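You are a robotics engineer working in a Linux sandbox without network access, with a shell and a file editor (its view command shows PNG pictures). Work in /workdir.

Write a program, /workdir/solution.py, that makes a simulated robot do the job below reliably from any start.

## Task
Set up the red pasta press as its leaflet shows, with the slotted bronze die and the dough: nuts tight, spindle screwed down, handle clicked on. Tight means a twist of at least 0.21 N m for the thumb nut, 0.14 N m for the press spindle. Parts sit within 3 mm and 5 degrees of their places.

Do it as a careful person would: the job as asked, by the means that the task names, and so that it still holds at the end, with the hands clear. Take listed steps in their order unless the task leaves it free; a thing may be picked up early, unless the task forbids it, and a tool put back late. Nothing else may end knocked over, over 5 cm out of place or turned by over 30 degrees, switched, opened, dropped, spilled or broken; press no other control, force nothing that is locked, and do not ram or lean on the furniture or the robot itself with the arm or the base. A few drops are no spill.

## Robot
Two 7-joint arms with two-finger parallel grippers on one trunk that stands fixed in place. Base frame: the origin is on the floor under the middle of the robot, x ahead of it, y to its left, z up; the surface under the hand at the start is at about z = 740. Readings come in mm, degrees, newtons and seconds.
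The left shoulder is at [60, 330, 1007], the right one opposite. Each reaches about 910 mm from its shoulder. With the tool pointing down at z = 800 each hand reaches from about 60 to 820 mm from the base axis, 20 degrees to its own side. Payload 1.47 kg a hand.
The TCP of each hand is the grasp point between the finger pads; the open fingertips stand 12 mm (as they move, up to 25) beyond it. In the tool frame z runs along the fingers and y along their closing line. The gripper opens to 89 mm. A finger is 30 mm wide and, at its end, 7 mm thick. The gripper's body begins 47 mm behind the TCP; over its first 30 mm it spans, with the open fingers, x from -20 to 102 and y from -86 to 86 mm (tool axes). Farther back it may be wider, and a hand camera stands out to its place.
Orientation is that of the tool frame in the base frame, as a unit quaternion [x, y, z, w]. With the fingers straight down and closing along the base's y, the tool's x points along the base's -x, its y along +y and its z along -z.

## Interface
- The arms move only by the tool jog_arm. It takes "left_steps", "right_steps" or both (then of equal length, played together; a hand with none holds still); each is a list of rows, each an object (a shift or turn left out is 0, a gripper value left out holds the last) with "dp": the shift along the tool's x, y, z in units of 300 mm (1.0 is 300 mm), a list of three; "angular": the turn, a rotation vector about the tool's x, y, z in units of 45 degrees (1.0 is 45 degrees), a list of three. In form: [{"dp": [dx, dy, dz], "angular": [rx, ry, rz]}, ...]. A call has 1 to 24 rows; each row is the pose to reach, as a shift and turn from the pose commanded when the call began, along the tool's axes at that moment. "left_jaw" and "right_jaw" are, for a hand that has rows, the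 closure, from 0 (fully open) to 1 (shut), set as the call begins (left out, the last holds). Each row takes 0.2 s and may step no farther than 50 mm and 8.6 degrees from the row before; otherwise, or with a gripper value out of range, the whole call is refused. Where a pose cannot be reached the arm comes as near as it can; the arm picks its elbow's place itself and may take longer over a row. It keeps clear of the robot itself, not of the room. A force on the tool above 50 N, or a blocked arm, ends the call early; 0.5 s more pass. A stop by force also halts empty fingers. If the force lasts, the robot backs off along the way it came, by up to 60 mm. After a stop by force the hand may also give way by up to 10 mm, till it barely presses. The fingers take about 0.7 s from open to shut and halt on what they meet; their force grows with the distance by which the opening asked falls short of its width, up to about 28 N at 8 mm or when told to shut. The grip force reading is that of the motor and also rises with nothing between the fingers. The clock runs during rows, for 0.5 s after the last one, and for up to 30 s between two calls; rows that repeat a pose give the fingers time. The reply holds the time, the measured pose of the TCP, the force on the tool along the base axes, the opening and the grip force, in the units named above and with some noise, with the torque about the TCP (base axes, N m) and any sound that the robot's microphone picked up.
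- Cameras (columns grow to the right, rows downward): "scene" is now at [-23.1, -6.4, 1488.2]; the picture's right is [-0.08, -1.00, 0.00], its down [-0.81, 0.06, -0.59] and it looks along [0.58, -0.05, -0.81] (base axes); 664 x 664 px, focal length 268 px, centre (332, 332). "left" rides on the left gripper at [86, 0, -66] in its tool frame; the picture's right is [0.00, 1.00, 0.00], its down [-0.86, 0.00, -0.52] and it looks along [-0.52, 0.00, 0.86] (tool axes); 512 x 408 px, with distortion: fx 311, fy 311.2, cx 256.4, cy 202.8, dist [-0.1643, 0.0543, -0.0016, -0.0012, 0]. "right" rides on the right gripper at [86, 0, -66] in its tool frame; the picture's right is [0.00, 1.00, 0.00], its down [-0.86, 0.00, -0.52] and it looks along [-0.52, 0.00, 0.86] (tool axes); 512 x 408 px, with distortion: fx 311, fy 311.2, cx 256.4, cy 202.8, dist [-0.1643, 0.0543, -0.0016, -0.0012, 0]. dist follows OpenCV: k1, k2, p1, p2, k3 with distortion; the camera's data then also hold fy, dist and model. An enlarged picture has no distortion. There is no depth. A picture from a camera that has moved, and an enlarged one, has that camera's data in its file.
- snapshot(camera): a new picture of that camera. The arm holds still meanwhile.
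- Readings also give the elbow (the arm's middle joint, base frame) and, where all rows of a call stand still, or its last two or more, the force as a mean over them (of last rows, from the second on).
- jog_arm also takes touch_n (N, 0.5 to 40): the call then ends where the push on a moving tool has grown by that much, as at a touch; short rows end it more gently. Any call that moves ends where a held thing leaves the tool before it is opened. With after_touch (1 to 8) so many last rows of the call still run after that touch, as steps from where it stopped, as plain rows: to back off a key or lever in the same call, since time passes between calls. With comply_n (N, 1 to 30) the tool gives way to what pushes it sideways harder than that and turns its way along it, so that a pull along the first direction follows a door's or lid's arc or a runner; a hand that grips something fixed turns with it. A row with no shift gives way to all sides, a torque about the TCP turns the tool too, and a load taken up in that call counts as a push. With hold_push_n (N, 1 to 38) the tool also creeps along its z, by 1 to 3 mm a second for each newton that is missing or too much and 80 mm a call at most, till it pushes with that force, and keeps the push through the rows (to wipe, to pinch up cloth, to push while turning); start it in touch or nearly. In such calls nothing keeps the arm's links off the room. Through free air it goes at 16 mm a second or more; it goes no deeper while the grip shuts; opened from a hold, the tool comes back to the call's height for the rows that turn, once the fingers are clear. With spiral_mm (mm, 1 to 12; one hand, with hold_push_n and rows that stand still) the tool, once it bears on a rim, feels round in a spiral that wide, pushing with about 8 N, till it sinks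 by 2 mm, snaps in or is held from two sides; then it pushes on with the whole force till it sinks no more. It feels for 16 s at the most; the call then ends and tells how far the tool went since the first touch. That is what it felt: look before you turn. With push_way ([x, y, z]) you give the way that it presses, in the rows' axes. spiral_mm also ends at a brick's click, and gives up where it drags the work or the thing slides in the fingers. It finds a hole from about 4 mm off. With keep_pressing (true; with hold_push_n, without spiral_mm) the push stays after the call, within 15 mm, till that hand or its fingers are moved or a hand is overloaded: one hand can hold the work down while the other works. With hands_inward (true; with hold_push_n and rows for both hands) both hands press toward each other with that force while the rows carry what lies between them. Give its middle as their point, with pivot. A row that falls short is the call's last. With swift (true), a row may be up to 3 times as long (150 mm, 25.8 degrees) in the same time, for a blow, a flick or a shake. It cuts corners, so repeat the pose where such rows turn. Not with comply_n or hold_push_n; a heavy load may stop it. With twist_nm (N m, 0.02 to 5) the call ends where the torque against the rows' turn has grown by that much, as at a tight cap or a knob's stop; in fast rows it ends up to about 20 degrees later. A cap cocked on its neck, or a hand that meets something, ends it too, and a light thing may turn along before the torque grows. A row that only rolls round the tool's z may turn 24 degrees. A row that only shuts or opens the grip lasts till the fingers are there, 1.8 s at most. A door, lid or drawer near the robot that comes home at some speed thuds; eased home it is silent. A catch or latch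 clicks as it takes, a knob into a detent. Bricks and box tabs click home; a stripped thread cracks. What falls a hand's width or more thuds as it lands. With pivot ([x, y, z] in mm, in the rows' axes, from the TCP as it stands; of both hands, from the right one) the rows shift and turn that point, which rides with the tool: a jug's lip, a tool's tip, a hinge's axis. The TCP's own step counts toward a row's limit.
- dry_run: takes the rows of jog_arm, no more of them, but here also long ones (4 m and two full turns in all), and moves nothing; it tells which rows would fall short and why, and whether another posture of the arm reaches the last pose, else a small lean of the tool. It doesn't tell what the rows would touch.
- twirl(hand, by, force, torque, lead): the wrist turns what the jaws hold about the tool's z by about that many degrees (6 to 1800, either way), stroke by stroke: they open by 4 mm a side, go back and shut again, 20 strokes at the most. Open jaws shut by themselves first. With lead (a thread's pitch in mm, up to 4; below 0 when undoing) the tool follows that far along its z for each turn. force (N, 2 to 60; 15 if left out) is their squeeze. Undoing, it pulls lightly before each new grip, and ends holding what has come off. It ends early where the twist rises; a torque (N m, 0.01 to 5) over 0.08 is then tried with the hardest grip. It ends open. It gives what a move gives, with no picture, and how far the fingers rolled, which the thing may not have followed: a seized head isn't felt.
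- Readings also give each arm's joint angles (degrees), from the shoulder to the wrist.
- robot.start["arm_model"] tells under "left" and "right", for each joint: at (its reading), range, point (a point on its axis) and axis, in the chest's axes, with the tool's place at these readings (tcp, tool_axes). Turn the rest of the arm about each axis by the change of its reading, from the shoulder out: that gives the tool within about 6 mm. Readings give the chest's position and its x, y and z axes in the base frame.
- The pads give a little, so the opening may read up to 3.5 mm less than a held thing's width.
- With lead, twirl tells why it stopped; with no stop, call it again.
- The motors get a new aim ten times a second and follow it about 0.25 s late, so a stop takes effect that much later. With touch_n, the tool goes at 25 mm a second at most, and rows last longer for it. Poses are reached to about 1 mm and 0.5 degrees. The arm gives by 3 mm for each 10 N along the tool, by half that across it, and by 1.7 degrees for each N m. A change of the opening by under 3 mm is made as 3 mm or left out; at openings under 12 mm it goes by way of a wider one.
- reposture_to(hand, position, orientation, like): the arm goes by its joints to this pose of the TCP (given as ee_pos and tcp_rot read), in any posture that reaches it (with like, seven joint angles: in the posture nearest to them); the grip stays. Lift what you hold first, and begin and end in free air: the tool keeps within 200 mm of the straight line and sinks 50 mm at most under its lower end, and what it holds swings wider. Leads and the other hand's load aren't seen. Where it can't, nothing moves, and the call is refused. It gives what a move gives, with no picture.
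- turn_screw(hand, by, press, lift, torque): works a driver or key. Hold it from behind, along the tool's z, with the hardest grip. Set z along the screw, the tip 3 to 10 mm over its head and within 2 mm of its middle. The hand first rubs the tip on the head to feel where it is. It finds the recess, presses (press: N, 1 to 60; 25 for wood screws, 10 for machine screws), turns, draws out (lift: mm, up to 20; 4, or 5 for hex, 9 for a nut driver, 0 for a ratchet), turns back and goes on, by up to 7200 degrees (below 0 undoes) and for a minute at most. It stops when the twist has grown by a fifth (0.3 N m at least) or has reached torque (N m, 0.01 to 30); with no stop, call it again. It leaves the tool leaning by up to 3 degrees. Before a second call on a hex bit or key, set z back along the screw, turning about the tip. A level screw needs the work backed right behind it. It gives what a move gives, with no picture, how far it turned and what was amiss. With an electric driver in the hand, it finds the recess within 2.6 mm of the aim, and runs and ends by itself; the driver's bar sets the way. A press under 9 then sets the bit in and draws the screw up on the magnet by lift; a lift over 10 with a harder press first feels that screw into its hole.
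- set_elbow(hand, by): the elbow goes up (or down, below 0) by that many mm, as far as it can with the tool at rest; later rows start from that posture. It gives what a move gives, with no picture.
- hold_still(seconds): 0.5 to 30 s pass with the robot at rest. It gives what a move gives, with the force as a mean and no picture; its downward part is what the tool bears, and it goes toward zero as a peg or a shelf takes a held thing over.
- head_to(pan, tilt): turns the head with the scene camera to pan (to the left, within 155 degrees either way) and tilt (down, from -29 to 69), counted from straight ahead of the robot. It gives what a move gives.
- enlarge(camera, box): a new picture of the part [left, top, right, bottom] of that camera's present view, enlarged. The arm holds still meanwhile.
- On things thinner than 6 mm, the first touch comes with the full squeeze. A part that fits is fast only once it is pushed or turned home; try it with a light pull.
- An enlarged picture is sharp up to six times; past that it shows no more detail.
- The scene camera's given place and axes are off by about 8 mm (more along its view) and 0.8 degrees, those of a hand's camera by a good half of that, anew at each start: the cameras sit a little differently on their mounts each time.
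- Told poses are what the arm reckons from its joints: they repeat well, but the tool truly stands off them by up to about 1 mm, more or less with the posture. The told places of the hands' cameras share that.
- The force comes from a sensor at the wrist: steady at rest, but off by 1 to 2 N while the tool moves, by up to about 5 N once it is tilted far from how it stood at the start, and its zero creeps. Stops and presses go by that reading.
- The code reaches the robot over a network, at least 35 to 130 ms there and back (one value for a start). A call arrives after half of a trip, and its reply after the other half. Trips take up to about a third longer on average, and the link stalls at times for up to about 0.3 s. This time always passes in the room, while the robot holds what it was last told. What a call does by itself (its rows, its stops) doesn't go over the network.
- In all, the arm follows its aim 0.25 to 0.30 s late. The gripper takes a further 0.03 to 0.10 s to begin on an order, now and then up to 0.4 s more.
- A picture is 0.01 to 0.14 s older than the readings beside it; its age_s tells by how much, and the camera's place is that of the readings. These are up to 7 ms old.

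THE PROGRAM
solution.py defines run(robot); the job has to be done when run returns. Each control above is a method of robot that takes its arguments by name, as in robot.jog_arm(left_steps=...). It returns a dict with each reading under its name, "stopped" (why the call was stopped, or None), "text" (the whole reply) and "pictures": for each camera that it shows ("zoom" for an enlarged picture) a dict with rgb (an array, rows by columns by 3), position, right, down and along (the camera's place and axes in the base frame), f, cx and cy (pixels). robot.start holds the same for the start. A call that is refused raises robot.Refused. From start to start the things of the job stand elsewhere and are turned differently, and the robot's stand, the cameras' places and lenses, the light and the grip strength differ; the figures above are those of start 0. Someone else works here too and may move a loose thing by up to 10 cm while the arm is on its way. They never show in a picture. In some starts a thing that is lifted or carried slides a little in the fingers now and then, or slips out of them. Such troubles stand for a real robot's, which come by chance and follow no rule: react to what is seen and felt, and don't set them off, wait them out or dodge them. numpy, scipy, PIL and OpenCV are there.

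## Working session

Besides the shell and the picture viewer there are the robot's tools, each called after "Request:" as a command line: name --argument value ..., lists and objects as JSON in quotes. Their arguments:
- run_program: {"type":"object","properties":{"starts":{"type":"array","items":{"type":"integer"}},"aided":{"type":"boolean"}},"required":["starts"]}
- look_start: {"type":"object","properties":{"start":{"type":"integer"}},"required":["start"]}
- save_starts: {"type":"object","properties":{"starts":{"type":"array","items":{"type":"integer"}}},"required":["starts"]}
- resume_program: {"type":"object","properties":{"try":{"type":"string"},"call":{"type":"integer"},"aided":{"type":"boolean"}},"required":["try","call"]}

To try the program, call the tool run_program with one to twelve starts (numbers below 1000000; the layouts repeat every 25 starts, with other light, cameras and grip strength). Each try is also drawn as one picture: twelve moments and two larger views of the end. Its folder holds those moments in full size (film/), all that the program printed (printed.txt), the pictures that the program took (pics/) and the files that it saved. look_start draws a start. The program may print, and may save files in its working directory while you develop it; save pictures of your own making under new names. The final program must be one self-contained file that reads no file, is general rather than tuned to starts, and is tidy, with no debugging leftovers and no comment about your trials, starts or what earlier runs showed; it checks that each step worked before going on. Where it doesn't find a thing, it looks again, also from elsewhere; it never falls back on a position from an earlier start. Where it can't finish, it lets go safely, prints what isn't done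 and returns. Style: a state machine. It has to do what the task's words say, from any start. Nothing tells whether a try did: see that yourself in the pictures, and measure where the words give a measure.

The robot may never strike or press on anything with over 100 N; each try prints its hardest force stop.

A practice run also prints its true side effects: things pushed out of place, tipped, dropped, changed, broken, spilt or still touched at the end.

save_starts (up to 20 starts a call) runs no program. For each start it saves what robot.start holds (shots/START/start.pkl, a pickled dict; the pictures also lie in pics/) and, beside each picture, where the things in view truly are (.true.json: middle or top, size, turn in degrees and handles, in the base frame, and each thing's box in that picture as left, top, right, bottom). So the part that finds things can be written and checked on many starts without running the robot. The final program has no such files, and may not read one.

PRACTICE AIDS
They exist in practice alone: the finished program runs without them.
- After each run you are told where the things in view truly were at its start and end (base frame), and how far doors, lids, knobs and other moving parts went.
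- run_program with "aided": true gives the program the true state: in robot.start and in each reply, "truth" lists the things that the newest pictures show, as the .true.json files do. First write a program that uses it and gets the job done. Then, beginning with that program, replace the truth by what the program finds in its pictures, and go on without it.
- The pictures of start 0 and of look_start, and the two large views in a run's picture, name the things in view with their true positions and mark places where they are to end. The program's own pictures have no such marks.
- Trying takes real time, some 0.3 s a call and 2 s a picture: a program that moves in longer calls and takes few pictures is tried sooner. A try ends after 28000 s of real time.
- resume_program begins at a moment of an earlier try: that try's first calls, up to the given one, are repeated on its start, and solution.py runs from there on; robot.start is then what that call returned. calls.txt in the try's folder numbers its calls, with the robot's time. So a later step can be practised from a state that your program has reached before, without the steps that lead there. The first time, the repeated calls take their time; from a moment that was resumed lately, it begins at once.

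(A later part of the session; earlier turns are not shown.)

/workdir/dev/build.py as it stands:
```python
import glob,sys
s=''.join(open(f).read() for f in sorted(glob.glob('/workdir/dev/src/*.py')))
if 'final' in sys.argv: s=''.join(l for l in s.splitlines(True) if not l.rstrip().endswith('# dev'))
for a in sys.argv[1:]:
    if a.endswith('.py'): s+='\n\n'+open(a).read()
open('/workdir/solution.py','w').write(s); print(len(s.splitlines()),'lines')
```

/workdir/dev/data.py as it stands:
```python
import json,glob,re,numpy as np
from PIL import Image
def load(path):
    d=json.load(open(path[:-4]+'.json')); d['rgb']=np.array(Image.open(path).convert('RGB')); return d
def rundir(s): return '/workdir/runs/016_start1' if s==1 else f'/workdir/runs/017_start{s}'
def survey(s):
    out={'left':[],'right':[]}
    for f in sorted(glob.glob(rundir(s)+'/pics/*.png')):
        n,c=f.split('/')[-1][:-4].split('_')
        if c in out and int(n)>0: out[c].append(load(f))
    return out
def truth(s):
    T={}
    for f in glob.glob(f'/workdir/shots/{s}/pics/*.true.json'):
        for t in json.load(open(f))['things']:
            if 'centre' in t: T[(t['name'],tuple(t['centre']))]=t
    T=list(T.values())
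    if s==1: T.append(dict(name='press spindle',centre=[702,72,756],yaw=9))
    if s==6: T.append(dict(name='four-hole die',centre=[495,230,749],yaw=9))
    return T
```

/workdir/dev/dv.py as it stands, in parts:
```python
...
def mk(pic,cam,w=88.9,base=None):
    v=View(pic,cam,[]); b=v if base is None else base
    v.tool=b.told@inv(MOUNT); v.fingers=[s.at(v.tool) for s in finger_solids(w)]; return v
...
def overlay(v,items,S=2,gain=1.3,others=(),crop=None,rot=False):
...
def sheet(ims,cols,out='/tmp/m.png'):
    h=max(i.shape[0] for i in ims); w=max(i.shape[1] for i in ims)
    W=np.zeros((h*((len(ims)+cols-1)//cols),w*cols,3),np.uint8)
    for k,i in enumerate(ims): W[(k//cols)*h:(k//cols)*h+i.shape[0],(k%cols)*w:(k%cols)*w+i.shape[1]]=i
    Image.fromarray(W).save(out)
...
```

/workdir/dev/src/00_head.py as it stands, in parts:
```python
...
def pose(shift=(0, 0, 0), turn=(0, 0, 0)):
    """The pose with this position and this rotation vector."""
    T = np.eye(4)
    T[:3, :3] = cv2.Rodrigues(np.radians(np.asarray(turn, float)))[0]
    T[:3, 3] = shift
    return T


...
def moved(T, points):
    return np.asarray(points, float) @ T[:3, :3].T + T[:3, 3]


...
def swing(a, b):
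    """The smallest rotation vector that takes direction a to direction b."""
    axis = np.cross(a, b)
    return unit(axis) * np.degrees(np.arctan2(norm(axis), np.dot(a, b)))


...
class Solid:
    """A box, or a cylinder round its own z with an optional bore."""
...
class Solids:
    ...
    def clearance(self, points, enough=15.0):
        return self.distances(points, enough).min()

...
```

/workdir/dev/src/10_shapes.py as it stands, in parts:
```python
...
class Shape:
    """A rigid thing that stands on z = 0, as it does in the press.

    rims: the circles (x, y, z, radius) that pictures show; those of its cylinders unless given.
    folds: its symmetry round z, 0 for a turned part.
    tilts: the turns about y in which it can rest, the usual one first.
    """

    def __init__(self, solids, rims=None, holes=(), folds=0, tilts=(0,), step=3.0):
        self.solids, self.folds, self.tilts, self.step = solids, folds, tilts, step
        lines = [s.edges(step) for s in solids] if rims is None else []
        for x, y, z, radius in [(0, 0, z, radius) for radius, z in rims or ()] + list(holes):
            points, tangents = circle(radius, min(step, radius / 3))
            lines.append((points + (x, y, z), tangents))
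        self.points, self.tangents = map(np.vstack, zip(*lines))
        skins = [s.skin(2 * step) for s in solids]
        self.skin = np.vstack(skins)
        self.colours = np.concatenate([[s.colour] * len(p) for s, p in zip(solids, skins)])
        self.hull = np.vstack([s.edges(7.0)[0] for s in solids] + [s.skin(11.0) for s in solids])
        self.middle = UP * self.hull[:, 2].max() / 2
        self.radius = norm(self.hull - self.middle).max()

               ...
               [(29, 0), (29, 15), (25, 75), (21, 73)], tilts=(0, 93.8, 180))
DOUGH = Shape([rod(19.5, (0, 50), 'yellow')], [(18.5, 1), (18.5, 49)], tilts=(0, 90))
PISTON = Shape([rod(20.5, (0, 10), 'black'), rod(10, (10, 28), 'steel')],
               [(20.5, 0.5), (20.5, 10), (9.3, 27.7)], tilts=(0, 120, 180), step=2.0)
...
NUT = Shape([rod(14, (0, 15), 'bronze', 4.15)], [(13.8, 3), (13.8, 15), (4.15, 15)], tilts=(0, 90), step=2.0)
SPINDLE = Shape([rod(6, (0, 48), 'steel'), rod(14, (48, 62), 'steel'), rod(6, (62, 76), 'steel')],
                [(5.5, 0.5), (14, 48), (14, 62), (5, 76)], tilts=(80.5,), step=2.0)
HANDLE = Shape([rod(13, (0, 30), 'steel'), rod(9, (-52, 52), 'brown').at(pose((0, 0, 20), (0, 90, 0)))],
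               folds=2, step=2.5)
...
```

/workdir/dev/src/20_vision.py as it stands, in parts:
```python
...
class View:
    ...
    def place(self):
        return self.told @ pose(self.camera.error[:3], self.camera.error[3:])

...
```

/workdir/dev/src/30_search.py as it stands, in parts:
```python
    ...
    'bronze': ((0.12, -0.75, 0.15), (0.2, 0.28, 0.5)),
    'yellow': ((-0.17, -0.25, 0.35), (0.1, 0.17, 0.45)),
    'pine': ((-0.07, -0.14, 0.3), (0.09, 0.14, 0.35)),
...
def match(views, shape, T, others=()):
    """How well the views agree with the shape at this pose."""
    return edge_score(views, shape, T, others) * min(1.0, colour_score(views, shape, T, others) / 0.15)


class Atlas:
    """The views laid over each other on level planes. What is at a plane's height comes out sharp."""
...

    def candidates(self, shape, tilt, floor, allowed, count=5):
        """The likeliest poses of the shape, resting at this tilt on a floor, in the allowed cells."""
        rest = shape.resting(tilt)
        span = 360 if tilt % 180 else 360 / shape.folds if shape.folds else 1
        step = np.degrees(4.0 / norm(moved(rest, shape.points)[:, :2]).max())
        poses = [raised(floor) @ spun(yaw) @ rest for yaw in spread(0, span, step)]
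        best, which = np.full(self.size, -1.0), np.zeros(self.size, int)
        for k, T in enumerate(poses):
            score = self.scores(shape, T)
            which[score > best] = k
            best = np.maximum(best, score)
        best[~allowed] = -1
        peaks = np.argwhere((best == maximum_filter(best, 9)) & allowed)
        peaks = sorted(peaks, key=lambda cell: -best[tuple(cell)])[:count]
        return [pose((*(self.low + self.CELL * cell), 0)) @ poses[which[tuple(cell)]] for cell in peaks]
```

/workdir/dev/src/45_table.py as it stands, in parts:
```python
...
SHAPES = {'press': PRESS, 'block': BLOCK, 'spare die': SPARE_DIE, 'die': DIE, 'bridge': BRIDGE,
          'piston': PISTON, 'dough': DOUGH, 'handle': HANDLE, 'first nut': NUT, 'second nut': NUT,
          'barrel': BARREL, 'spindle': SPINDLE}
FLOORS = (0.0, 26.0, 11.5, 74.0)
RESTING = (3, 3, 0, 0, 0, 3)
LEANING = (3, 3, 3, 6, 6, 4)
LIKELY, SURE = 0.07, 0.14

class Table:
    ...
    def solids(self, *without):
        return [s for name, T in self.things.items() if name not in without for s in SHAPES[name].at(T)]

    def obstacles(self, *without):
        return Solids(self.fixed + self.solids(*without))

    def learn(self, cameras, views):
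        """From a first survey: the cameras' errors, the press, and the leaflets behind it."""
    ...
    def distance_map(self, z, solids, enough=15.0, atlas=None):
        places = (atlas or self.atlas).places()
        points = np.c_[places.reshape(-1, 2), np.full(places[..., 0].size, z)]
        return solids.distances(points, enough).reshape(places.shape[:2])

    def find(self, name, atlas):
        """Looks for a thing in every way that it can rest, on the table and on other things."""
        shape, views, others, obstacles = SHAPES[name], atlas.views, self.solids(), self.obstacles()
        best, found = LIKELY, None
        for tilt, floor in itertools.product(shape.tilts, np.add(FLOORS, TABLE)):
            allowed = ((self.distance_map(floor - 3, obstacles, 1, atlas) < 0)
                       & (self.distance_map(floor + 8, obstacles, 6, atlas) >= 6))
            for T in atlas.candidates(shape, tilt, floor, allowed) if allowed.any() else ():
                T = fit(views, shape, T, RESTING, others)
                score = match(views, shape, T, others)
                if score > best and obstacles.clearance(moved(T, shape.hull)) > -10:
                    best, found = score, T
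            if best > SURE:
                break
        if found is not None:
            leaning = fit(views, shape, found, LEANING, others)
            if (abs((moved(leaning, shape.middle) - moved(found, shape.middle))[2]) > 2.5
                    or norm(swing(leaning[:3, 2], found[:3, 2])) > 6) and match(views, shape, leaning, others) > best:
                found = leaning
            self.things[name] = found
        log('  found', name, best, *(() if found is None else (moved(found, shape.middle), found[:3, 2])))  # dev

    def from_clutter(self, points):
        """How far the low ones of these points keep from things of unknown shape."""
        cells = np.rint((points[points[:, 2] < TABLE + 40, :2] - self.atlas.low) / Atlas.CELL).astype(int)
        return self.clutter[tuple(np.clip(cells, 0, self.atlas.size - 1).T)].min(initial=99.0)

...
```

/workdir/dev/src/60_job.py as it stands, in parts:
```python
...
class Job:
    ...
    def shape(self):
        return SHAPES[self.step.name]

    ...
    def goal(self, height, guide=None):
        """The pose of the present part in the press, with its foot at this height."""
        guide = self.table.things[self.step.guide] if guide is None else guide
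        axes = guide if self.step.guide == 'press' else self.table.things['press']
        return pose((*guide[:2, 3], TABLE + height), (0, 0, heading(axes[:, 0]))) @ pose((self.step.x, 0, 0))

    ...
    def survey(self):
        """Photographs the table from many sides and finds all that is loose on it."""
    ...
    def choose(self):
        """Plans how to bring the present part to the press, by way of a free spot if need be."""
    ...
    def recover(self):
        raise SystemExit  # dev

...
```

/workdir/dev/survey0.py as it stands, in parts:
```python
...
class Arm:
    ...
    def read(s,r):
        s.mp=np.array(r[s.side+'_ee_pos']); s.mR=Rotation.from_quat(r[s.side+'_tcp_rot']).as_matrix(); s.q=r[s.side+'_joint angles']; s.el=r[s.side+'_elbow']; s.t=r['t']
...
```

View /tmp/m.png

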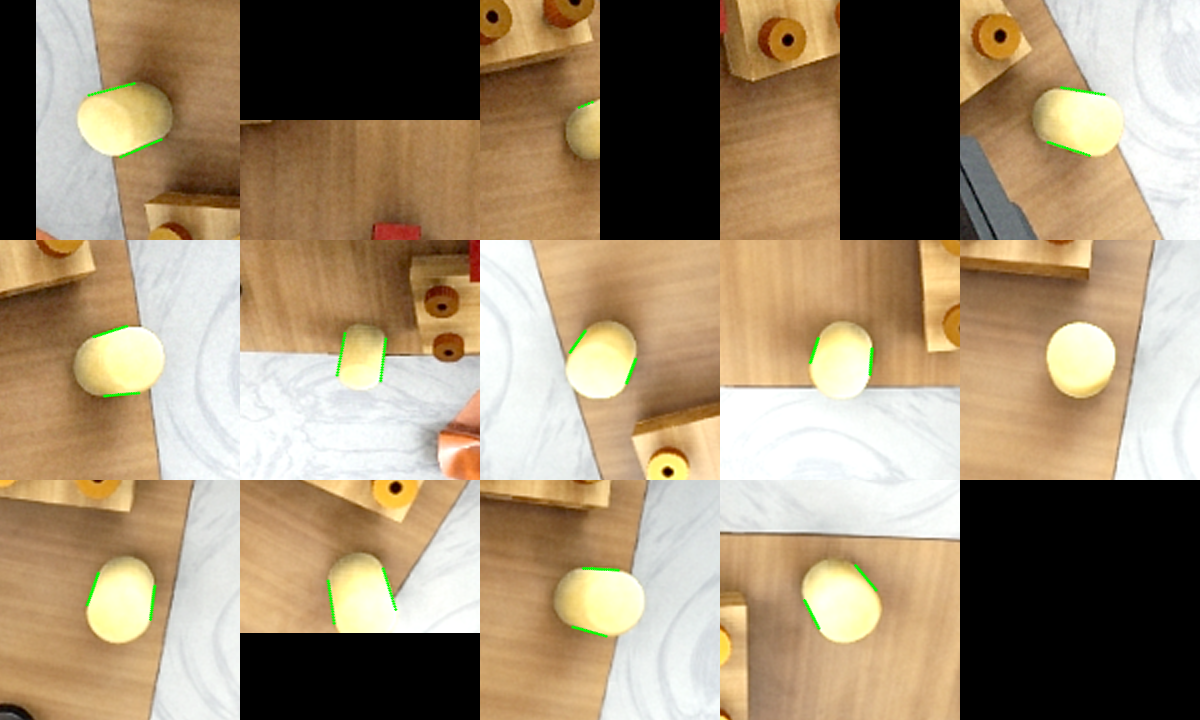

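```bash
cd /workdir/dev; export OMP_NUM_THREADS=1; python3 - <<'E'
p='src/10_shapes.py'; s=open(p).read()
s=s.replace("DOUGH = Shape([rod(19.5, (0, 50), 'yellow')], [(18.5, 1), (18.5, 49)], tilts=(0, 90))",
"DOUGH = Shape([rod(19.5, (3, 47), 'yellow'), rod(17, (0, 50), 'yellow')], [(18.5, 1.2), (18.5, 48.8)], tilts=(0, 90))")
open(p,'w').write(s)
p='src/30_search.py'; s=open(p).read()
s=s.replace("'yellow': ((-0.17, -0.25, 0.35), (0.1, 0.17, 0.45))","'yellow': ((-0.2, -0.18, 0.42), (0.11, 0.19, 0.45))")
s=s.replace("def candidates(self, shape, tilt, floor, allowed, count=5):","def candidates(self, shape, tilt, floor, allowed, count=6):")
open(p,'w').write(s)
p='src/45_table.py'; s=open(p).read()
a=s.index("        best, found = LIKELY, None"); b=s.index("    def from_clutter")
s=s[:a]+'''        hits = [(0.0, None)]
        for tilt, floor in itertools.product(shape.tilts, np.add(FLOORS, TABLE)):
            allowed = ((self.distance_map(floor - 3, obstacles, 1, atlas) < 0)
                       & (self.distance_map(floor + 8, obstacles, 6, atlas) >= 6))
            for T in atlas.candidates(shape, tilt, floor, allowed) if allowed.any() else ():
                T = fit(views, shape, T, RESTING, others)
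                if obstacles.clearance(moved(T, shape.hull)) > -13:
                    hits.append((match(views, shape, T, others), T))
            hits.sort(key=lambda hit: -hit[0])
            if hits[0][0] > SURE:
                break
        best, found = hits[0]
        for _, T in [hit for hit in hits if hit[0] > best / 3][:3]:
            T = fit(views, shape, fit(views, shape, T, LEANING, others), LEANING, others)
            score = match(views, shape, T, others)
            if score > 1.4 * best and obstacles.clearance(moved(T, shape.hull)) > -3:
                best, found = score, T
        if best > LIKELY:
            self.things[name] = found
        log('  found', name, best, *(() if found is None else (moved(found, shape.middle), found[:3, 2])), hits[0][0])  # dev

'''+s[b:]
s=s.replace("""          'piston': PISTON, 'dough': DOUGH, 'handle': HANDLE, 'first nut': NUT, 'second nut': NUT,
""","""          'piston': PISTON, 'handle': HANDLE, 'first nut': NUT, 'second nut': NUT, 'dough': DOUGH,
""")
open(p,'w').write(s)
E
(python3 t12.py 1 11 8 12 0 2 3 > /tmp/a.txt 2>&1 &  python3 t12.py 4 5 6 7 9 10 > /tmp/b.txt 2>&1; wait); cat /tmp/a.txt /tmp/b.txt
```

```text
1  pres .17 bloc .25 spar .33 die .21 brid .24 pist .25 hand .18 firs .26 seco .26 doug .24 barr .17 spin .05 MISSING 68s
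11  pres .22 bloc .31 spar .35 die .25 brid .28 pist .31 hand .22 firs .28 seco .27 doug .3 barr .22 spin .16 55s
8  pres .16 bloc .23 spar .27 die .22 brid .2 pist .23 hand .18 firs .21 seco .2 doug .25 barr .13 spin .15 67s
12  pres .18 bloc .24 spar .33 die .2 brid .23 pist .22 hand .17 firs .24 seco .24 doug .24 barr .16 spin .12 61s
0  pres .2 bloc .26 spar .29 die .25 brid .25 pist .28 hand .2 firs .26 seco .25 doug .23 barr .17 spin .16 50s
2  pres .23 bloc .29 spar .31 die .29 brid .28 pist .28 hand .22 firs .28 seco .27 doug .24 barr .21 spin .14 58s
3  pres .23 bloc .29 spar .36 die .26 brid .26 pist .29 hand .2 firs .29 seco .28 doug .28 barr .21 spin .19 47s
4  pres .18 bloc .27 spar .3 die .21 brid .23 pist .25 hand .22 firs .25 seco .25 doug .25 barr .18 spin .19 56s
5  pres .25 bloc .27 spar .36 die .26 brid .3 pist .29 hand .23 firs .3 seco .29 doug .29 barr .21 spin .18 50s
6  pres .18 bloc .27 spar .27 die .19 brid .24 pist .23 hand .2 firs .24 seco .24 doug .23 barr .15 spin .19 49s
7  pres .2 bloc .24 spar .35 die .25 brid .26 pist .28 hand .2 firs .26 seco .25 doug .26 barr .19 spin .14 61s
9  pres .21 bloc .29 spar .34 die .23 brid .28 pist .27 hand .2 firs .29 seco .28 doug .27 barr .23 spin .16 50s
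10  pres .18 bloc .25 spar .3 die .21 brid .23 pist .24 hand .18 firs .24 seco .23 doug .26 barr .14 spin .22 75s
```

```bash
cd /workdir/dev; export OMP_NUM_THREADS=1; cat > t13.py <<'E'
from dv import *
from t12 import Fake
s=1
S=data.survey(s); J=Job(Fake); C=[a.camera for a in J.arms]; vs=[mk(p,c) for k,c in zip(S,C) for p in S[k]]
T=J.table; T.learn(C,vs); T.atlas=Atlas(vs,T.solids()); th=pickle.load(open('stock1.pkl','rb'))[0]; T.things=th
ob=T.obstacles(); allowed=(T.distance_map(737,ob,1)<0)&(T.distance_map(748,ob,6)>=6)
for tilt in (80.5,94):
  for X in T.atlas.candidates(SPINDLE,tilt,740,allowed,6):
    Y=fit(vs,SPINDLE,X,RESTING,T.solids()); Z=fit(vs,SPINDLE,Y,LEANING,T.solids()); print(tilt,moved(X,SPINDLE.middle),X[:3,2],match(vs,SPINDLE,Y,T.solids()),match(vs,SPINDLE,Z,T.solids()),ob.clearance(moved(Y,SPINDLE.hull)),ob.clearance(moved(Z,SPINDLE.hull)))
X=pose((701,71,755),swing(UP,np.array([.42,-.91,-.07])))@pose(-SPINDLE.middle); Y=fit(vs,SPINDLE,X,LEANING,T.solids()); print(moved(Y,SPINDLE.middle),Y[:3,2],match(vs,SPINDLE,Y,T.solids()),ob.clearance(moved(Y,SPINDLE.hull)))
ims=[overlay(v,[(SPINDLE,Y)],2,crop=(moved(Y,SPINDLE.middle),120),others=T.solids()) for v in vs]
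sheet(ims,5)
E
python3 t13.py
```

```text
  found press 0.17 [639.31, 40.68, 840.15] [0.0, 0.0, 1.0] 0.17
80.5 [ 544.   -358.    752.02] [-0.03 -0.99  0.17] -0.010023531 0.03143705 -1.515672920504585e-09 0.645572684020749
80.5 [ 562.   -386.    752.02] [-0.03 -0.99  0.17] 0.045257796 0.05540261 7.404651114484295e-09 4.307685357282708
80.5 [ 556.   -316.    752.02] [0.28 0.95 0.17] 0.0067010033 0.0052457247 -5.876472641830333e-10 1.7904416469706348
80.5 [ 666.   -216.    752.02] [ 0.98 -0.05  0.17] 0.019448487 0.04376196 -1.3434942047751974e-08 -9.36213094219545
80.5 [ 586.   -216.    752.02] [ 0.98 -0.05  0.17] 0.021238627 0.058969624 -1.4379111235029995e-08 -11.52751179006259
80.5 [ 600.   -216.    752.02] [ 0.98 -0.05  0.17] 0.018067809 0.03718845 -1.4307943274616264e-08 -9.685689685191619
94 [702.    72.   755.23] [ 0.38 -0.92 -0.07] 0.19794603 0.19812094 -6.110019512561848e-08 -1.1048665920868643
94 [ 554.   -372.    755.23] [-0.03 -1.   -0.07] 0.025841212 0.04190128 -6.798472895752639e-11 -3.7708998377388525
94 [ 548.   -350.    755.23] [-0.13 -0.99 -0.07] 0.025677912 0.025997601 2.645492713782005e-09 -2.469477221265606
94 [ 554.   -316.    755.23] [ 0.28  0.96 -0.07] -0.0013664712 0.011070113 1.9040271581616253e-09 3.2021257582323415
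94 [ 600.   -252.    755.23] [ 0.47  0.88 -0.07] 0.016843485 0.020990876 -6.6181655711261556e-09 -6.78194240769335
94 [ 304.   -312.    755.23] [-0.51 -0.86 -0.07] 0.012008439 0.029498456 3.4231106837978587e-10 3.2395993146828914
[701.18  71.35 754.1 ] [ 0.42 -0.9  -0.07] 0.19844237 -1.504702105911747
```

View /tmp/m.png

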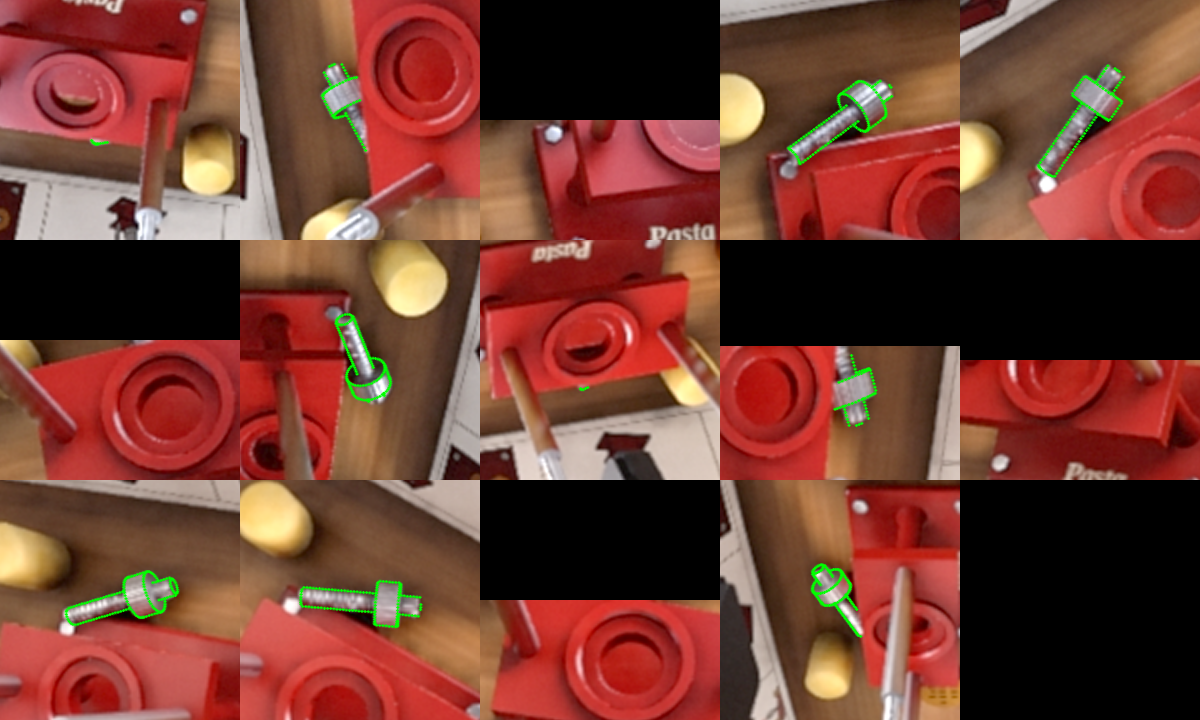

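```bash
cd /workdir/dev; export OMP_NUM_THREADS=1; python3 - <<'E'
p='src/10_shapes.py'; s=open(p).read()
s=s.replace("""    tilts: the turns about y in which it can rest, the usual one first.
""","""    tilts: the turns about y in which it can rest, the usual one first.
    propped: further tilts, which it takes with one end on something low.
""")
s=s.replace("""folds=0, tilts=(0,), step=3.0):
        self.solids, self.folds, self.tilts, self.step = solids, folds, tilts, step""","""folds=0, tilts=(0,), propped=(), step=3.0):
        self.solids, self.folds, self.tilts, self.propped, self.step = solids, folds, tilts, propped, step""")
s=s.replace("tilts=(80.5,), step=2.0)","tilts=(80.5,), propped=(94,), step=2.0)")
open(p,'w').write(s)
p='src/30_search.py'; s=open(p).read()
s=s.replace("def candidates(self, shape, tilt, floor, allowed, count=6):","def candidates(self, shape, tilt, floor, allowed, count):")
open(p,'w').write(s)
p='src/45_table.py'; s=open(p).read()
a=s.index("        hits = [(0.0, None)]"); b=s.index("        best, found = hits[0]")
s=s[:a]+'''        hits = [(0.0, None)]
        for tilt, (floor, count) in itertools.product(shape.tilts + shape.propped, FLOORS):
            allowed = ((self.distance_map(floor - 3, obstacles, 1, atlas) < 0)
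                       & (self.distance_map(floor + 8, obstacles, 6, atlas) >= 6))
            for k, T in enumerate(atlas.candidates(shape, tilt, floor, allowed, count) if allowed.any() else ()):
                T = fit(views, shape, T, RESTING, others)
                if obstacles.clearance(moved(T, shape.hull)) > -13:
                    hits = sorted(hits + [(match(views, shape, T, others), T)], key=lambda hit: -hit[0])
                if k >= 2 and hits[0][0] > SURE:
                    break
            if hits[0][0] > SURE:
                break
'''+s[b:]
s=s.replace("FLOORS = (0.0, 26.0, 11.5, 74.0)","# The heights at which a thing can rest, and how many places are tried on each.\nFLOORS = ((TABLE, 16), (TABLE + 26, 5), (TABLE + 11.5, 3), (TABLE + 74, 3))")
s=s.replace("LIKELY, SURE = 0.07, 0.14","LIKELY, SURE = 0.07, 0.12")
open(p,'w').write(s)
E
cat > t14.py <<'E'
from dv import *
from t12 import Fake
def load(s):
    J=Job(Fake); th,fx,cl=pickle.load(open(f'/workdir/dev/stock{s}.pkl','rb')); T=J.table
    T.things=th; T.fixed=[Solid(p,h) for p,h in fx]; T.clutter=cl; T.atlas=Atlas([]); return J
if __name__=='__main__':
  for s in map(int,sys.argv[1:]):
    J=load(s); print('== start',s)
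    for k,st in enumerate(STEPS):
        J.done=k; t0=time.time()
        for n in range(3):
            print(st.name[:8].ljust(8),end='')
            try: J.choose()
            except Trouble as e: print('  TROUBLE',e); break
            J.table.things[st.name]=J.transfer.place.part
            if J.then==J.seat: break
        J.table.things[st.name]=J.goal(st.home)
        if time.time()-t0>10: print('   %.0fs'%(time.time()-t0))
E
(python3 t12.py 1 ; python3 t14.py 1 0 3 ) > /tmp/a.txt 2>&1 &  python3 t14.py 4 5 6 7 > /tmp/b.txt 2>&1; wait; cat /tmp/a.txt /tmp/b.txt
```

```text
1  pres .17 bloc .25 spar .33 die .21 brid .24 pist .25 hand .18 firs .26 seco .26 doug .24 barr .17 spin .2 54s
== start 1
die        plan left seat cost 0.0 0.01 1.7 w 50 66 66 [619.0, 191.0, 770.0, 0.0, -0.0, 171.0] [639.0, 40.0, 844.0, 0.0, 0.0, 120.0]
barrel     plan right seat cost 0.0 0.01 0.06 w 50 66 66 [420.0, 52.0, 799.0, 0.0, 0.0, 231.0] [639.0, 40.0, 881.0, -0.0, 0.0, 230.0]
dough      plan left seat cost 0.0 0.01 0.01 w 39 55 55 [719.0, 143.0, 796.0, 0.0, 0.0, 160.0] [639.0, 40.0, 924.0, 0.0, 0.0, 150.0]
piston     plan left seat cost 0.0 0.0 0.01 w 20 36 36 [405.0, -57.0, 783.0, -0.0, 0.0, 131.0] [639.0, 40.0, 925.0, 0.0, 0.0, 150.0]
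bridge     plan left seat cost 0.0 0.13 0.21 w 28 44 44 [516.0, 81.0, 767.0, 0.0, 0.0, 112.0] [639.0, 40.0, 942.0, 0.0, -0.0, 90.0]
first nu   plan left seat cost 0.0 0.01 0.01 w 28 44 44 [571.0, -140.0, 793.0, 0.0, 0.0, 140.0] [640.0, 95.0, 963.0, 0.0, 0.0, 160.0]
second n   plan right seat cost 0.0 0.05 0.0 w 28 44 44 [583.0, -81.0, 793.0, 0.0, 0.0, 190.0] [639.0, -15.0, 963.0, -0.0, 0.0, 210.0]
spindle   TROUBLE no hand can get at it
   23s
handle     plan right seat cost 0.75 1.24 1.2 w 26 42 42 [714.0, -143.0, 797.0, 15.0, -3.0, 258.0] [639.0, 35.0, 1008.0, 15.0, -0.0, 270.0]
== start 0
die        plan left seat cost 0.0 0.01 1.7 w 50 66 66 [589.0, 172.0, 770.0, 0.0, -0.0, 161.0] [639.0, 40.0, 844.0, 0.0, 0.0, 120.0]
barrel     plan left seat cost 0.0 0.01 0.08 w 50 66 66 [672.0, 192.0, 799.0, 0.0, -0.0, 171.0] [639.0, 40.0, 881.0, 0.0, 0.0, 130.0]
dough      plan left seat cost 0.0 4.07 0.01 w 39 55 55 [716.0, 64.0, 796.0, 0.0, -0.0, 161.0] [639.0, 40.0, 924.0, 0.0, 0.0, 150.0]
piston     plan left seat cost 0.0 0.01 0.01 w 20 36 36 [475.0, 147.0, 783.0, 0.0, -0.0, 161.0] [639.0, 40.0, 925.0, 0.0, 0.0, 150.0]
bridge     plan left seat cost 0.0 0.24 0.21 w 28 44 44 [375.0, -6.0, 767.0, -0.0, 0.0, 204.0] [639.0, 40.0, 942.0, 0.0, 0.0, 90.0]
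first nu   plan left seat cost 0.5 0.55 0.54 w 28 44 44 [573.0, -194.0, 795.0, -6.0, -5.0, 131.0] [636.0, 96.0, 965.0, -3.0, -8.0, 160.0]
second n   plan right seat cost 0.0 0.0 0.01 w 28 44 44 [565.0, -137.0, 793.0, -0.0, 0.0, 200.0] [639.0, -15.0, 963.0, -0.0, 0.0, 210.0]
spindle    plan left put_down cost 0.0 0.37 0.37 w 28 44 44 [480.0, -186.0, 770.0, -4.0, -1.0, 109.0] [458.0, -14.0, 770.0, -4.0, -2.0, 120.0]
spindle    plan left seat cost 1.25 2.41 3.0 w 28 44 44 [464.0, -24.0, 771.0, 31.0, 18.0, 120.0] [625.0, 40.0, 995.0, 0.0, -45.0, 180.0]
handle     plan right seat cost 0.75 1.32 1.2 w 26 42 42 [709.0, -146.0, 797.0, 15.0, 3.0, 281.0] [639.0, 35.0, 1008.0, 15.0, 0.0, 270.0]
== start 3
die        plan left seat cost 0.0 0.06 1.71 w 50 66 66 [550.0, 181.0, 770.0, 0.0, -0.0, 181.0] [640.0, 91.0, 844.0, 0.0, 0.0, 120.0]
barrel     plan left seat cost 0.0 0.02 0.09 w 50 66 66 [609.0, 280.0, 799.0, 0.0, -0.0, 181.0] [640.0, 91.0, 881.0, 0.0, 0.0, 130.0]
dough      plan left seat cost 0.0 0.01 0.03 w 39 55 55 [440.0, 64.0, 796.0, 0.0, 0.0, 141.0] [640.0, 91.0, 924.0, 0.0, 0.0, 150.0]
piston     plan left seat cost 0.0 0.03 0.01 w 20 36 36 [539.0, 59.0, 783.0, 0.0, -0.0, 141.0] [640.0, 91.0, 925.0, 0.0, 0.0, 160.0]
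bridge     plan left seat cost 4.31 3.58 1.27 w 28 44 44 [732.0, 159.0, 770.0, -15.0, 3.0, 77.0] [640.0, 137.0, 945.0, -15.0, -0.0, 90.0]
first nu   plan left seat cost 0.0 0.01 0.01 w 28 44 44 [585.0, -39.0, 793.0, 0.0, 0.0, 140.0] [640.0, 146.0, 963.0, 0.0, 0.0, 160.0]
second n   plan left seat cost 0.0 0.0 0.01 w 28 44 44 [585.0, -99.0, 793.0, 0.0, 0.0, 140.0] [640.0, 36.0, 963.0, 0.0, 0.0, 150.0]
spindle    plan left seat cost 1.25 2.61 3.0 w 28 44 44 [527.0, -175.0, 771.0, 22.0, -28.0, 39.0] [626.0, 91.0, 995.0, 0.0, -45.0, 180.0]
handle     plan right put_down cost 0.0 0.78 0.58 w 26 42 42 [726.0, -71.0, 795.0, 8.0, 0.0, 270.0] [448.0, -1.0, 769.0, 4.0, -7.0, 210.0]
handle     plan left seat cost 0.0 0.23 0.28 w 26 42 42 [450.0, 0.0, 769.0, -0.0, 0.0, 210.0] [640.0, 91.0, 1006.0, 0.0, 0.0, 90.0]
== start 4
die        plan left seat cost 0.5 0.9 4.3 w 50 66 66 [676.0, 182.0, 771.0, 6.0, -5.0, 50.0] [691.0, -7.0, 845.0, -8.0, -0.0, 270.0]
barrel     plan left seat cost 0.0 0.54 0.68 w 50 66 66 [753.0, 183.0, 799.0, -1.0, -8.0, 170.0] [690.0, -8.0, 881.0, -8.0, -3.0, 110.0]
dough      plan right seat cost 0.0 0.53 0.55 w 39 55 55 [570.0, 111.0, 796.0, 5.0, -6.0, 221.0] [689.0, -11.0, 924.0, 4.0, -7.0, 210.0]
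piston     plan left seat cost 0.5 0.54 0.54 w 20 36 36 [561.0, 19.0, 785.0, -4.0, -7.0, 151.0] [688.0, -8.0, 927.0, -4.0, -7.0, 150.0]
bridge     plan right seat cost 1.0 1.14 1.92 w 28 44 44 [495.0, -66.0, 770.0, 1.0, -15.0, 184.0] [691.0, -16.0, 945.0, 15.0, 0.0, 270.0]
first nu   plan left seat cost 0.5 0.54 0.55 w 28 44 44 [603.0, -137.0, 795.0, -5.0, -6.0, 140.0] [688.0, 46.0, 965.0, -3.0, -8.0, 160.0]
second n   plan right seat cost 0.5 0.55 0.54 w 28 44 44 [589.0, -198.0, 795.0, 1.0, -8.0, 190.0] [688.0, -66.0, 965.0, 3.0, -8.0, 200.0]
spindle    plan left put_down cost 0.0 0.44 0.34 w 28 44 44 [511.0, -169.0, 770.0, -4.0, -0.0, 93.0] [464.0, -8.0, 770.0, -2.0, -4.0, 150.0]
spindle    plan left seat cost 1.25 2.39 3.0 w 28 44 44 [474.0, -14.0, 771.0, 18.0, 31.0, 150.0] [678.0, -14.0, 995.0, 16.0, -42.0, 200.0]
handle     plan right seat cost 1.5 1.96 2.17 w 26 42 42 [734.0, -207.0, 799.0, 24.0, -5.0, 258.0] [691.0, -19.0, 1010.0, 25.0, 0.0, 270.0]
== start 5
die        plan left seat cost 0.0 0.0 1.67 w 50 66 66 [388.0, -37.0, 770.0, -0.0, 0.0, 131.0] [640.0, -58.0, 844.0, 0.0, 0.0, 120.0]
barrel     plan left seat cost 0.0 0.01 0.86 w 50 66 66 [709.0, 77.0, 799.0, -0.0, -0.0, 160.0] [640.0, -58.0, 881.0, 0.0, 0.0, 130.0]
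dough      plan right seat cost 0.0 0.0 0.02 w 39 55 55 [573.0, 97.0, 796.0, 0.0, -0.0, 221.0] [640.0, -58.0, 924.0, -0.0, 0.0, 210.0]
piston     plan right seat cost 0.0 0.01 0.02 w 20 36 36 [493.0, -298.0, 783.0, -0.0, 0.0, 180.0] [640.0, -58.0, 925.0, -0.0, 0.0, 210.0]
bridge     plan right seat cost 0.0 0.28 0.22 w 28 44 44 [513.0, -61.0, 767.0, 0.0, 0.0, 294.0] [640.0, -58.0, 942.0, -0.0, -0.0, 270.0]
first nu   plan right seat cost 0.0 0.01 0.0 w 28 44 44 [569.0, -271.0, 793.0, 0.0, 0.0, 190.0] [640.0, -3.0, 963.0, -0.0, 0.0, 210.0]
second n   plan right seat cost 0.0 0.01 0.0 w 28 44 44 [582.0, -212.0, 793.0, -0.0, -0.0, 190.0] [640.0, -113.0, 963.0, -0.0, 0.0, 200.0]
spindle   TROUBLE no hand can get at it
   13s
handle     plan right seat cost 0.0 0.24 0.27 w 26 42 42 [712.0, -272.0, 795.0, -0.0, -0.0, 258.0] [640.0, -58.0, 1006.0, -0.0, -0.0, 270.0]
== start 6
die        plan left seat cost 0.5 1.01 4.11 w 50 66 66 [719.0, 46.0, 771.0, 1.0, -8.0, 10.0] [640.0, 37.0, 845.0, 8.0, 0.0, 90.0]
barrel     plan left seat cost 0.0 0.01 0.08 w 50 66 66 [680.0, 205.0, 799.0, 0.0, -0.0, 171.0] [640.0, 40.0, 881.0, 0.0, 0.0, 130.0]
dough      plan left seat cost 0.0 0.01 0.01 w 39 55 55 [363.0, 113.0, 796.0, 0.0, 0.0, 141.0] [640.0, 40.0, 924.0, 0.0, 0.0, 150.0]
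piston     plan left seat cost 0.0 0.04 0.01 w 20 36 36 [512.0, 95.0, 783.0, -0.0, -0.0, 141.0] [640.0, 40.0, 925.0, 0.0, 0.0, 150.0]
bridge     plan left seat cost 0.0 0.04 0.21 w 28 44 44 [363.0, -84.0, 767.0, -0.0, 0.0, 115.0] [640.0, 40.0, 942.0, 0.0, 0.0, 90.0]
first nu   plan left seat cost 0.0 0.0 0.01 w 28 44 44 [501.0, -160.0, 793.0, -0.0, 0.0, 130.0] [640.0, 95.0, 963.0, 0.0, 0.0, 160.0]
second n   plan right seat cost 0.0 0.01 0.01 w 28 44 44 [527.0, -214.0, 793.0, 0.0, 0.0, 190.0] [640.0, -15.0, 963.0, -0.0, 0.0, 210.0]
spindle    plan left put_down cost 0.0 0.43 0.36 w 28 44 44 [366.0, 33.0, 770.0, 0.0, 4.0, 178.0] [442.0, 14.0, 770.0, 4.0, 2.0, 120.0]
spindle    plan right seat cost 1.25 2.52 3.0 w 28 44 44 [436.0, 24.0, 771.0, -31.0, -18.0, 300.0] [635.0, 26.0, 995.0, 42.0, -15.0, 250.0]
handle     plan left seat cost 0.0 0.63 0.76 w 26 42 42 [640.0, -124.0, 795.0, -7.0, -3.0, 116.0] [640.0, 42.0, 1006.0, -8.0, -0.0, 90.0]
== start 7
die        plan left seat cost 0.0 0.24 1.67 w 50 66 66 [577.0, 156.0, 770.0, 0.0, -0.0, 91.0] [640.0, -59.0, 844.0, 0.0, 0.0, 120.0]
barrel     plan right seat cost 0.0 0.91 0.08 w 50 66 66 [626.0, 55.0, 799.0, -0.0, -0.0, 251.0] [640.0, -59.0, 881.0, -0.0, 0.0, 230.0]
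dough      plan left seat cost 0.0 0.54 0.56 w 39 55 55 [706.0, 111.0, 796.0, -3.0, -8.0, 160.0] [638.0, -58.0, 924.0, -5.0, -6.0, 140.0]
piston     plan right seat cost 0.0 0.0 0.02 w 20 36 36 [498.0, -167.0, 783.0, 0.0, 0.0, 200.0] [640.0, -59.0, 925.0, -0.0, 0.0, 210.0]
bridge     plan right seat cost 0.0 0.05 0.22 w 28 44 44 [434.0, -60.0, 767.0, 0.0, 0.0, 200.0] [640.0, -59.0, 942.0, -0.0, 0.0, 270.0]
first nu   plan right seat cost 0.0 0.01 0.0 w 28 44 44 [584.0, -249.0, 793.0, -0.0, -0.0, 190.0] [640.0, -4.0, 963.0, -0.0, 0.0, 210.0]
second n   plan right seat cost 0.0 0.02 0.0 w 28 44 44 [584.0, -189.0, 793.0, -0.0, -0.0, 190.0] [640.0, -114.0, 963.0, -0.0, 0.0, 200.0]
spindle    plan right seat cost 1.25 2.37 3.0 w 28 44 44 [457.0, -227.0, 771.0, -7.0, 35.0, 191.0] [631.0, -70.0, 995.0, 34.0, -29.0, 230.0]
handle     plan right seat cost 0.0 0.27 0.27 w 26 42 42 [725.0, -219.0, 795.0, -0.0, -0.0, 270.0] [640.0, -59.0, 1006.0, -0.0, 0.0, 270.0]
```

```bash
cd /workdir/dev; sed -i 's/        raise SystemExit  # dev/        return None  # dev/' src/60_job.py; python3 build.py
```

```text
1441 lines
```

Request:
run_program --starts '[0,7]'

```text
start 0: the program ran to its end; ended at 188 s after 91 calls; force stops 0; side effects: none; picture: runs/018_start0/film.png
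truly, at the start (base frame, mm): slotted bronze die middle [590.0, 172.0, 749.0], turned 7.0 degrees; press barrel middle [673.0, 192.0, 777.0], turned -169.0 degrees; pasta dough middle [717.0, 64.0, 765.0], turned -72.0 degrees; press piston middle [477.0, 146.0, 754.0], turned 152.0 degrees; press bridge middle [377.0, -6.0, 747.0], turned 24.0 degrees; thumb nut middle [566.0, -137.0, 773.0], turned 100.0 degrees; thumb nut middle [577.0, -196.0, 773.0], turned 100.0 degrees; press spindle middle [476.0, -170.0, 752.0], turned -179.0 degrees; press handle middle [709.0, -141.0, 781.0], turned -80.0 degrees; four-hole die middle [495.0, 230.0, 749.0], turned -90.0 degrees; smoked duck chunk middle [499.0, 324.0, 762.0], turned 87.0 degrees; smoked duck chunk middle [573.0, 324.0, 762.0], turned 77.0 degrees; press parts block middle [640.0, -154.0, 758.0], turned -80.0 degrees
truly, at the end (base frame, mm): press barrel middle [641.0, 40.0, 859.0], turned 150.0 degrees; pasta dough middle [641.0, 38.0, 857.0], turned -86.0 degrees; press piston middle [477.0, 146.0, 754.0], turned 152.0 degrees; press bridge middle [377.0, -6.0, 747.0], turned 24.0 degrees; thumb nut middle [566.0, -137.0, 773.0], turned 100.0 degrees; thumb nut middle [577.0, -196.0, 773.0], turned 100.0 degrees; press spindle middle [476.0, -170.0, 752.0], turned -179.0 degrees; press handle middle [709.0, -141.0, 781.0], turned -80.0 degrees; pasta press leaflet middle [865.0, 44.0, 873.0], turned -89.0 degrees; press parts block middle [640.0, -154.0, 758.0], turned -80.0 degrees; four-hole die middle [495.0, 230.0, 749.0], turned -90.0 degrees; halved shallot middle [647.0, 324.0, 760.0], turned 90.0 degrees; smoked duck chunk middle [573.0, 324.0, 762.0], turned 77.0 degrees; halved shallot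 middle [721.0, 324.0, 760.0], turned -170.0 degrees; smoked duck chunk middle [499.0, 324.0, 762.0], turned 87.0 degrees; narrow walnut board middle [610.0, 350.0, 745.0], turned -90.0 degrees
0.0 survey die
  found press 0.21 [638.96, 39.99, 840.15] [-0.0, -0.0, 1.0] 0.21
  found block 0.27 [639.31, -154.02, 753.0] [-0.0, 0.0, 1.0] 0.27
  found spare die 0.31 [493.88, 229.86, 749.0] [0.0, -0.0, 1.0] 0.31
  found die 0.25 [588.76, 171.63, 749.0] [-0.0, -0.0, 1.0] 0.25
  found bridge 0.26 [375.88, -6.26, 747.0] [0.0, -0.0, 1.0] 0.26
  found piston 0.29 [475.79, 146.38, 754.0] [-0.0, -0.0, 1.0] 0.29
  found handle 0.21 [708.41, -141.11, 781.0] [-0.0, -0.0, 1.0] 0.21
  found first nut 0.26 [564.74, -137.13, 773.5] [0.0, 0.0, 1.0] 0.26
  found second nut 0.26 [575.52, -196.2, 773.5] [0.0, 0.0, 1.0] 0.26
  found dough 0.24 [715.52, 63.57, 765.0] [-0.0, -0.0, 1.0] 0.24
  found barrel 0.17 [671.27, 191.22, 777.5] [-0.0, -0.0, 1.0] 0.17
  found spindle 0.16 [475.11, -171.82, 752.02] [0.33, -0.93, 0.17] 0.16
  cameras [2.1, 6.06, -2.79, 0.34, -0.38, -0.06] [2.71, 2.0, 2.18, 0.12, 0.28, -0.16] [639.05, 40.08, 740.0] 90.09
61.7 choose die
   plan left seat cost 0.0 0.01 1.7 w 50 66 66 [589.0, 172.0, 770.0, 0.0, -0.0, 161.0] [639.0, 40.0, 844.0, 0.0, 0.0, 120.0]
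61.7 fetch die
   look 0.36 [0.15, -0.36, 0.0] [0.0, 0.0, -0.0]
   grasp 0.49 w 48.3 27.5 [0.3, -0.1, 0.3]
109.0 seat die
   in hand 0.29 [0.78, 0.69, -1.28] [0.17, -0.36, 0.0] w 48.3 [0.0, -0.1, -2.4]
   seat (0, 0) [-0.15, -0.23] True short 1.49 [0.1, 0.1, -1.7]
122.2 check die
   check 0.19 [-0.24, -0.22, 0.0] 0.0
124.3 choose barrel
   plan left seat cost 0.0 0.01 0.08 w 50 66 66 [672.0, 191.0, 799.0, 0.0, -0.0, 171.0] [639.0, 40.0, 881.0, 0.0, 0.0, 130.0]
124.3 fetch barrel
   look 0.28 [0.2, -0.22, -0.0] [-0.0, -0.0, 0.0]
   grasp 0.31 w 48.6 27.9 [0.0, 1.0, 0.5]
138.0 seat barrel
   in hand 0.24 [0.11, 0.66, -0.14] [0.16, 0.7, -0.0] w 48.6 [0.0, 0.0, -2.6]
   seat (0, 0) [0.64, 0.0] True short 0.54 [0.3, -0.4, -2.2]
153.9 check barrel
   check 0.26 [0.7, 0.37, 0.0] 0.0
155.9 choose dough
   plan left seat cost 0.0 4.3 0.01 w 39 55 55 [716.0, 64.0, 796.0, 0.0, -0.0, 161.0] [640.0, 40.0, 924.0, 0.0, 0.0, 150.0]
155.9 fetch dough
   look 0.27 [0.13, -0.16, -0.0] [0.0, 0.0, 0.0]
   grasp 1.08 w 35.0 2.6 [-0.6, 0.3, 2.6]
170.1 seat dough
   in hand 0.14 [-0.49, 0.09, 2.4] [-0.0, -1.52, 0.0] w 35.0 [0.2, -0.3, -0.4]
   seat (0, 0) [0.05, -0.18] False short -0.09 [0.2, -0.2, -0.3]
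185.8 check dough
   check 0.14 [1.94, -2.77, 0.0] -0.0
dough: it does not sit right
187.6 recover dough

start 7: the program ran to its end; ended at 142 s after 60 calls; force stops 0; side effects: none; picture: runs/018_start7/film.png
truly, at the start (base frame, mm): slotted bronze die middle [577.0, 155.0, 749.0], turned -86.0 degrees; press barrel middle [626.0, 54.0, 777.0], turned 144.0 degrees; pasta dough middle [708.0, 109.0, 765.0], turned 153.0 degrees; press piston middle [499.0, -168.0, 754.0], turned 110.0 degrees; press bridge middle [435.0, -61.0, 747.0], turned 20.0 degrees; thumb nut middle [585.0, -190.0, 773.0], turned 90.0 degrees; thumb nut middle [585.0, -250.0, 773.0], turned 90.0 degrees; press spindle middle [429.0, -233.0, 752.0], turned -170.0 degrees; press handle middle [725.0, -220.0, 781.0], turned -90.0 degrees; smoked duck chunk middle [499.0, 224.0, 762.0], turned 87.0 degrees; four-hole die middle [495.0, 130.0, 749.0], turned -90.0 degrees; smoked duck chunk middle [536.0, 276.0, 762.0], turned -103.0 degrees; smoked duck chunk middle [573.0, 224.0, 762.0], turned 77.0 degrees
truly, at the end (base frame, mm): slotted bronze die middle [640.0, -60.0, 823.0], turned -57.0 degrees; press barrel middle [608.0, 136.0, 777.0], turned 145.0 degrees; pasta dough middle [708.0, 109.0, 765.0], turned 153.0 degrees; press piston middle [499.0, -168.0, 754.0], turned 110.0 degrees; press bridge middle [435.0, -61.0, 747.0], turned 20.0 degrees; thumb nut middle [585.0, -190.0, 773.0], turned 90.0 degrees; press spindle middle [429.0, -233.0, 752.0], turned -170.0 degrees; four-hole die middle [495.0, 130.0, 749.0], turned -90.0 degrees; halved shallot middle [647.0, 224.0, 760.0], turned 90.0 degrees; smoked duck chunk middle [573.0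, 224.0, 762.0], turned 77.0 degrees; halved shallot middle [721.0, 224.0, 760.0], turned -170.0 degrees; narrow walnut board middle [610.0, 250.0, 745.0], turned -90.0 degrees; smoked duck chunk middle [499.0, 224.0, 762.0], turned 87.0 degrees; smoked duck chunk middle [610.0, 276.0, 762.0], turned 104.0 degrees; halved shallot middle [684.0, 276.0, 760.0], turned 140.0 degrees; pasta press leaflet middle [868.0, -35.0, 873.0], turned -89.0 degrees
0.0 survey die
  found press 0.2 [639.87, -58.75, 840.15] [-0.0, -0.0, 1.0] 0.2
  found block 0.24 [654.54, -217.97, 753.0] [-0.0, 0.0, 1.0] 0.24
  found spare die 0.35 [495.29, 131.44, 749.0] [0.0, -0.0, 1.0] 0.35
  found die 0.24 [577.06, 156.01, 749.0] [-0.0, -0.0, 1.0] 0.24
  found bridge 0.26 [434.52, -59.66, 747.0] [0.0, 0.0, 1.0] 0.26
  found piston 0.27 [498.76, -167.21, 754.0] [0.0, 0.0, 1.0] 0.27
  found handle 0.19 [725.17, -218.48, 781.0] [-0.0, 0.0, 1.0] 0.19
  found first nut 0.25 [584.43, -188.51, 773.5] [-0.0, 0.0, 1.0] 0.25
  found second nut 0.25 [584.42, -248.63, 773.5] [-0.0, 0.0, 1.0] 0.25
  found dough 0.26 [707.82, 110.35, 765.0] [-0.0, -0.0, 1.0] 0.26
  found barrel 0.19 [625.61, 54.68, 777.5] [-0.0, -0.0, 1.0] 0.19
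  found spindle 0.13 [429.35, -231.05, 752.02] [0.98, 0.15, 0.17] 0.13
  cameras [1.63, 3.47, -3.79, 0.51, -0.22, 0.36] [-1.07, 0.43, -5.84, -0.55, -0.21, 0.14] [639.89, -58.91, 740.0] 90.01
62.5 choose die
   plan left seat cost 0.0 0.24 1.67 w 50 66 66 [577.0, 156.0, 770.0, 0.0, -0.0, 91.0] [640.0, -59.0, 844.0, 0.0, 0.0, 120.0]
62.5 fetch die
   look 0.37 [-0.29, -0.32, 0.0] [0.0, -0.0, -0.0]
   grasp 0.84 w 48.8 28.2 [-0.3, -0.1, 0.2]
111.6 seat die
   in hand 0.3 [0.46, 0.23, -0.5] [0.06, -0.17, -0.0] w 48.8 [0.2, -0.1, -2.6]
   seat (0, 0) [-0.12, -0.35] True short 1.0 [-0.1, -0.2, -2.4]
127.0 check die
   check 0.35 [-0.48, -0.34, 0.0] -0.0
129.1 choose barrel
   plan right seat cost 0.0 0.93 0.08 w 50 66 66 [626.0, 55.0, 799.0, -0.0, -0.0, 251.0] [639.0, -59.0, 881.0, -0.0, 0.0, 230.0]
129.1 fetch barrel
   look 0.0 [-1.4, -6.16, -0.0] [0.0, 0.0, 0.0]
barrel: it is not where it was
141.9 recover barrel
```

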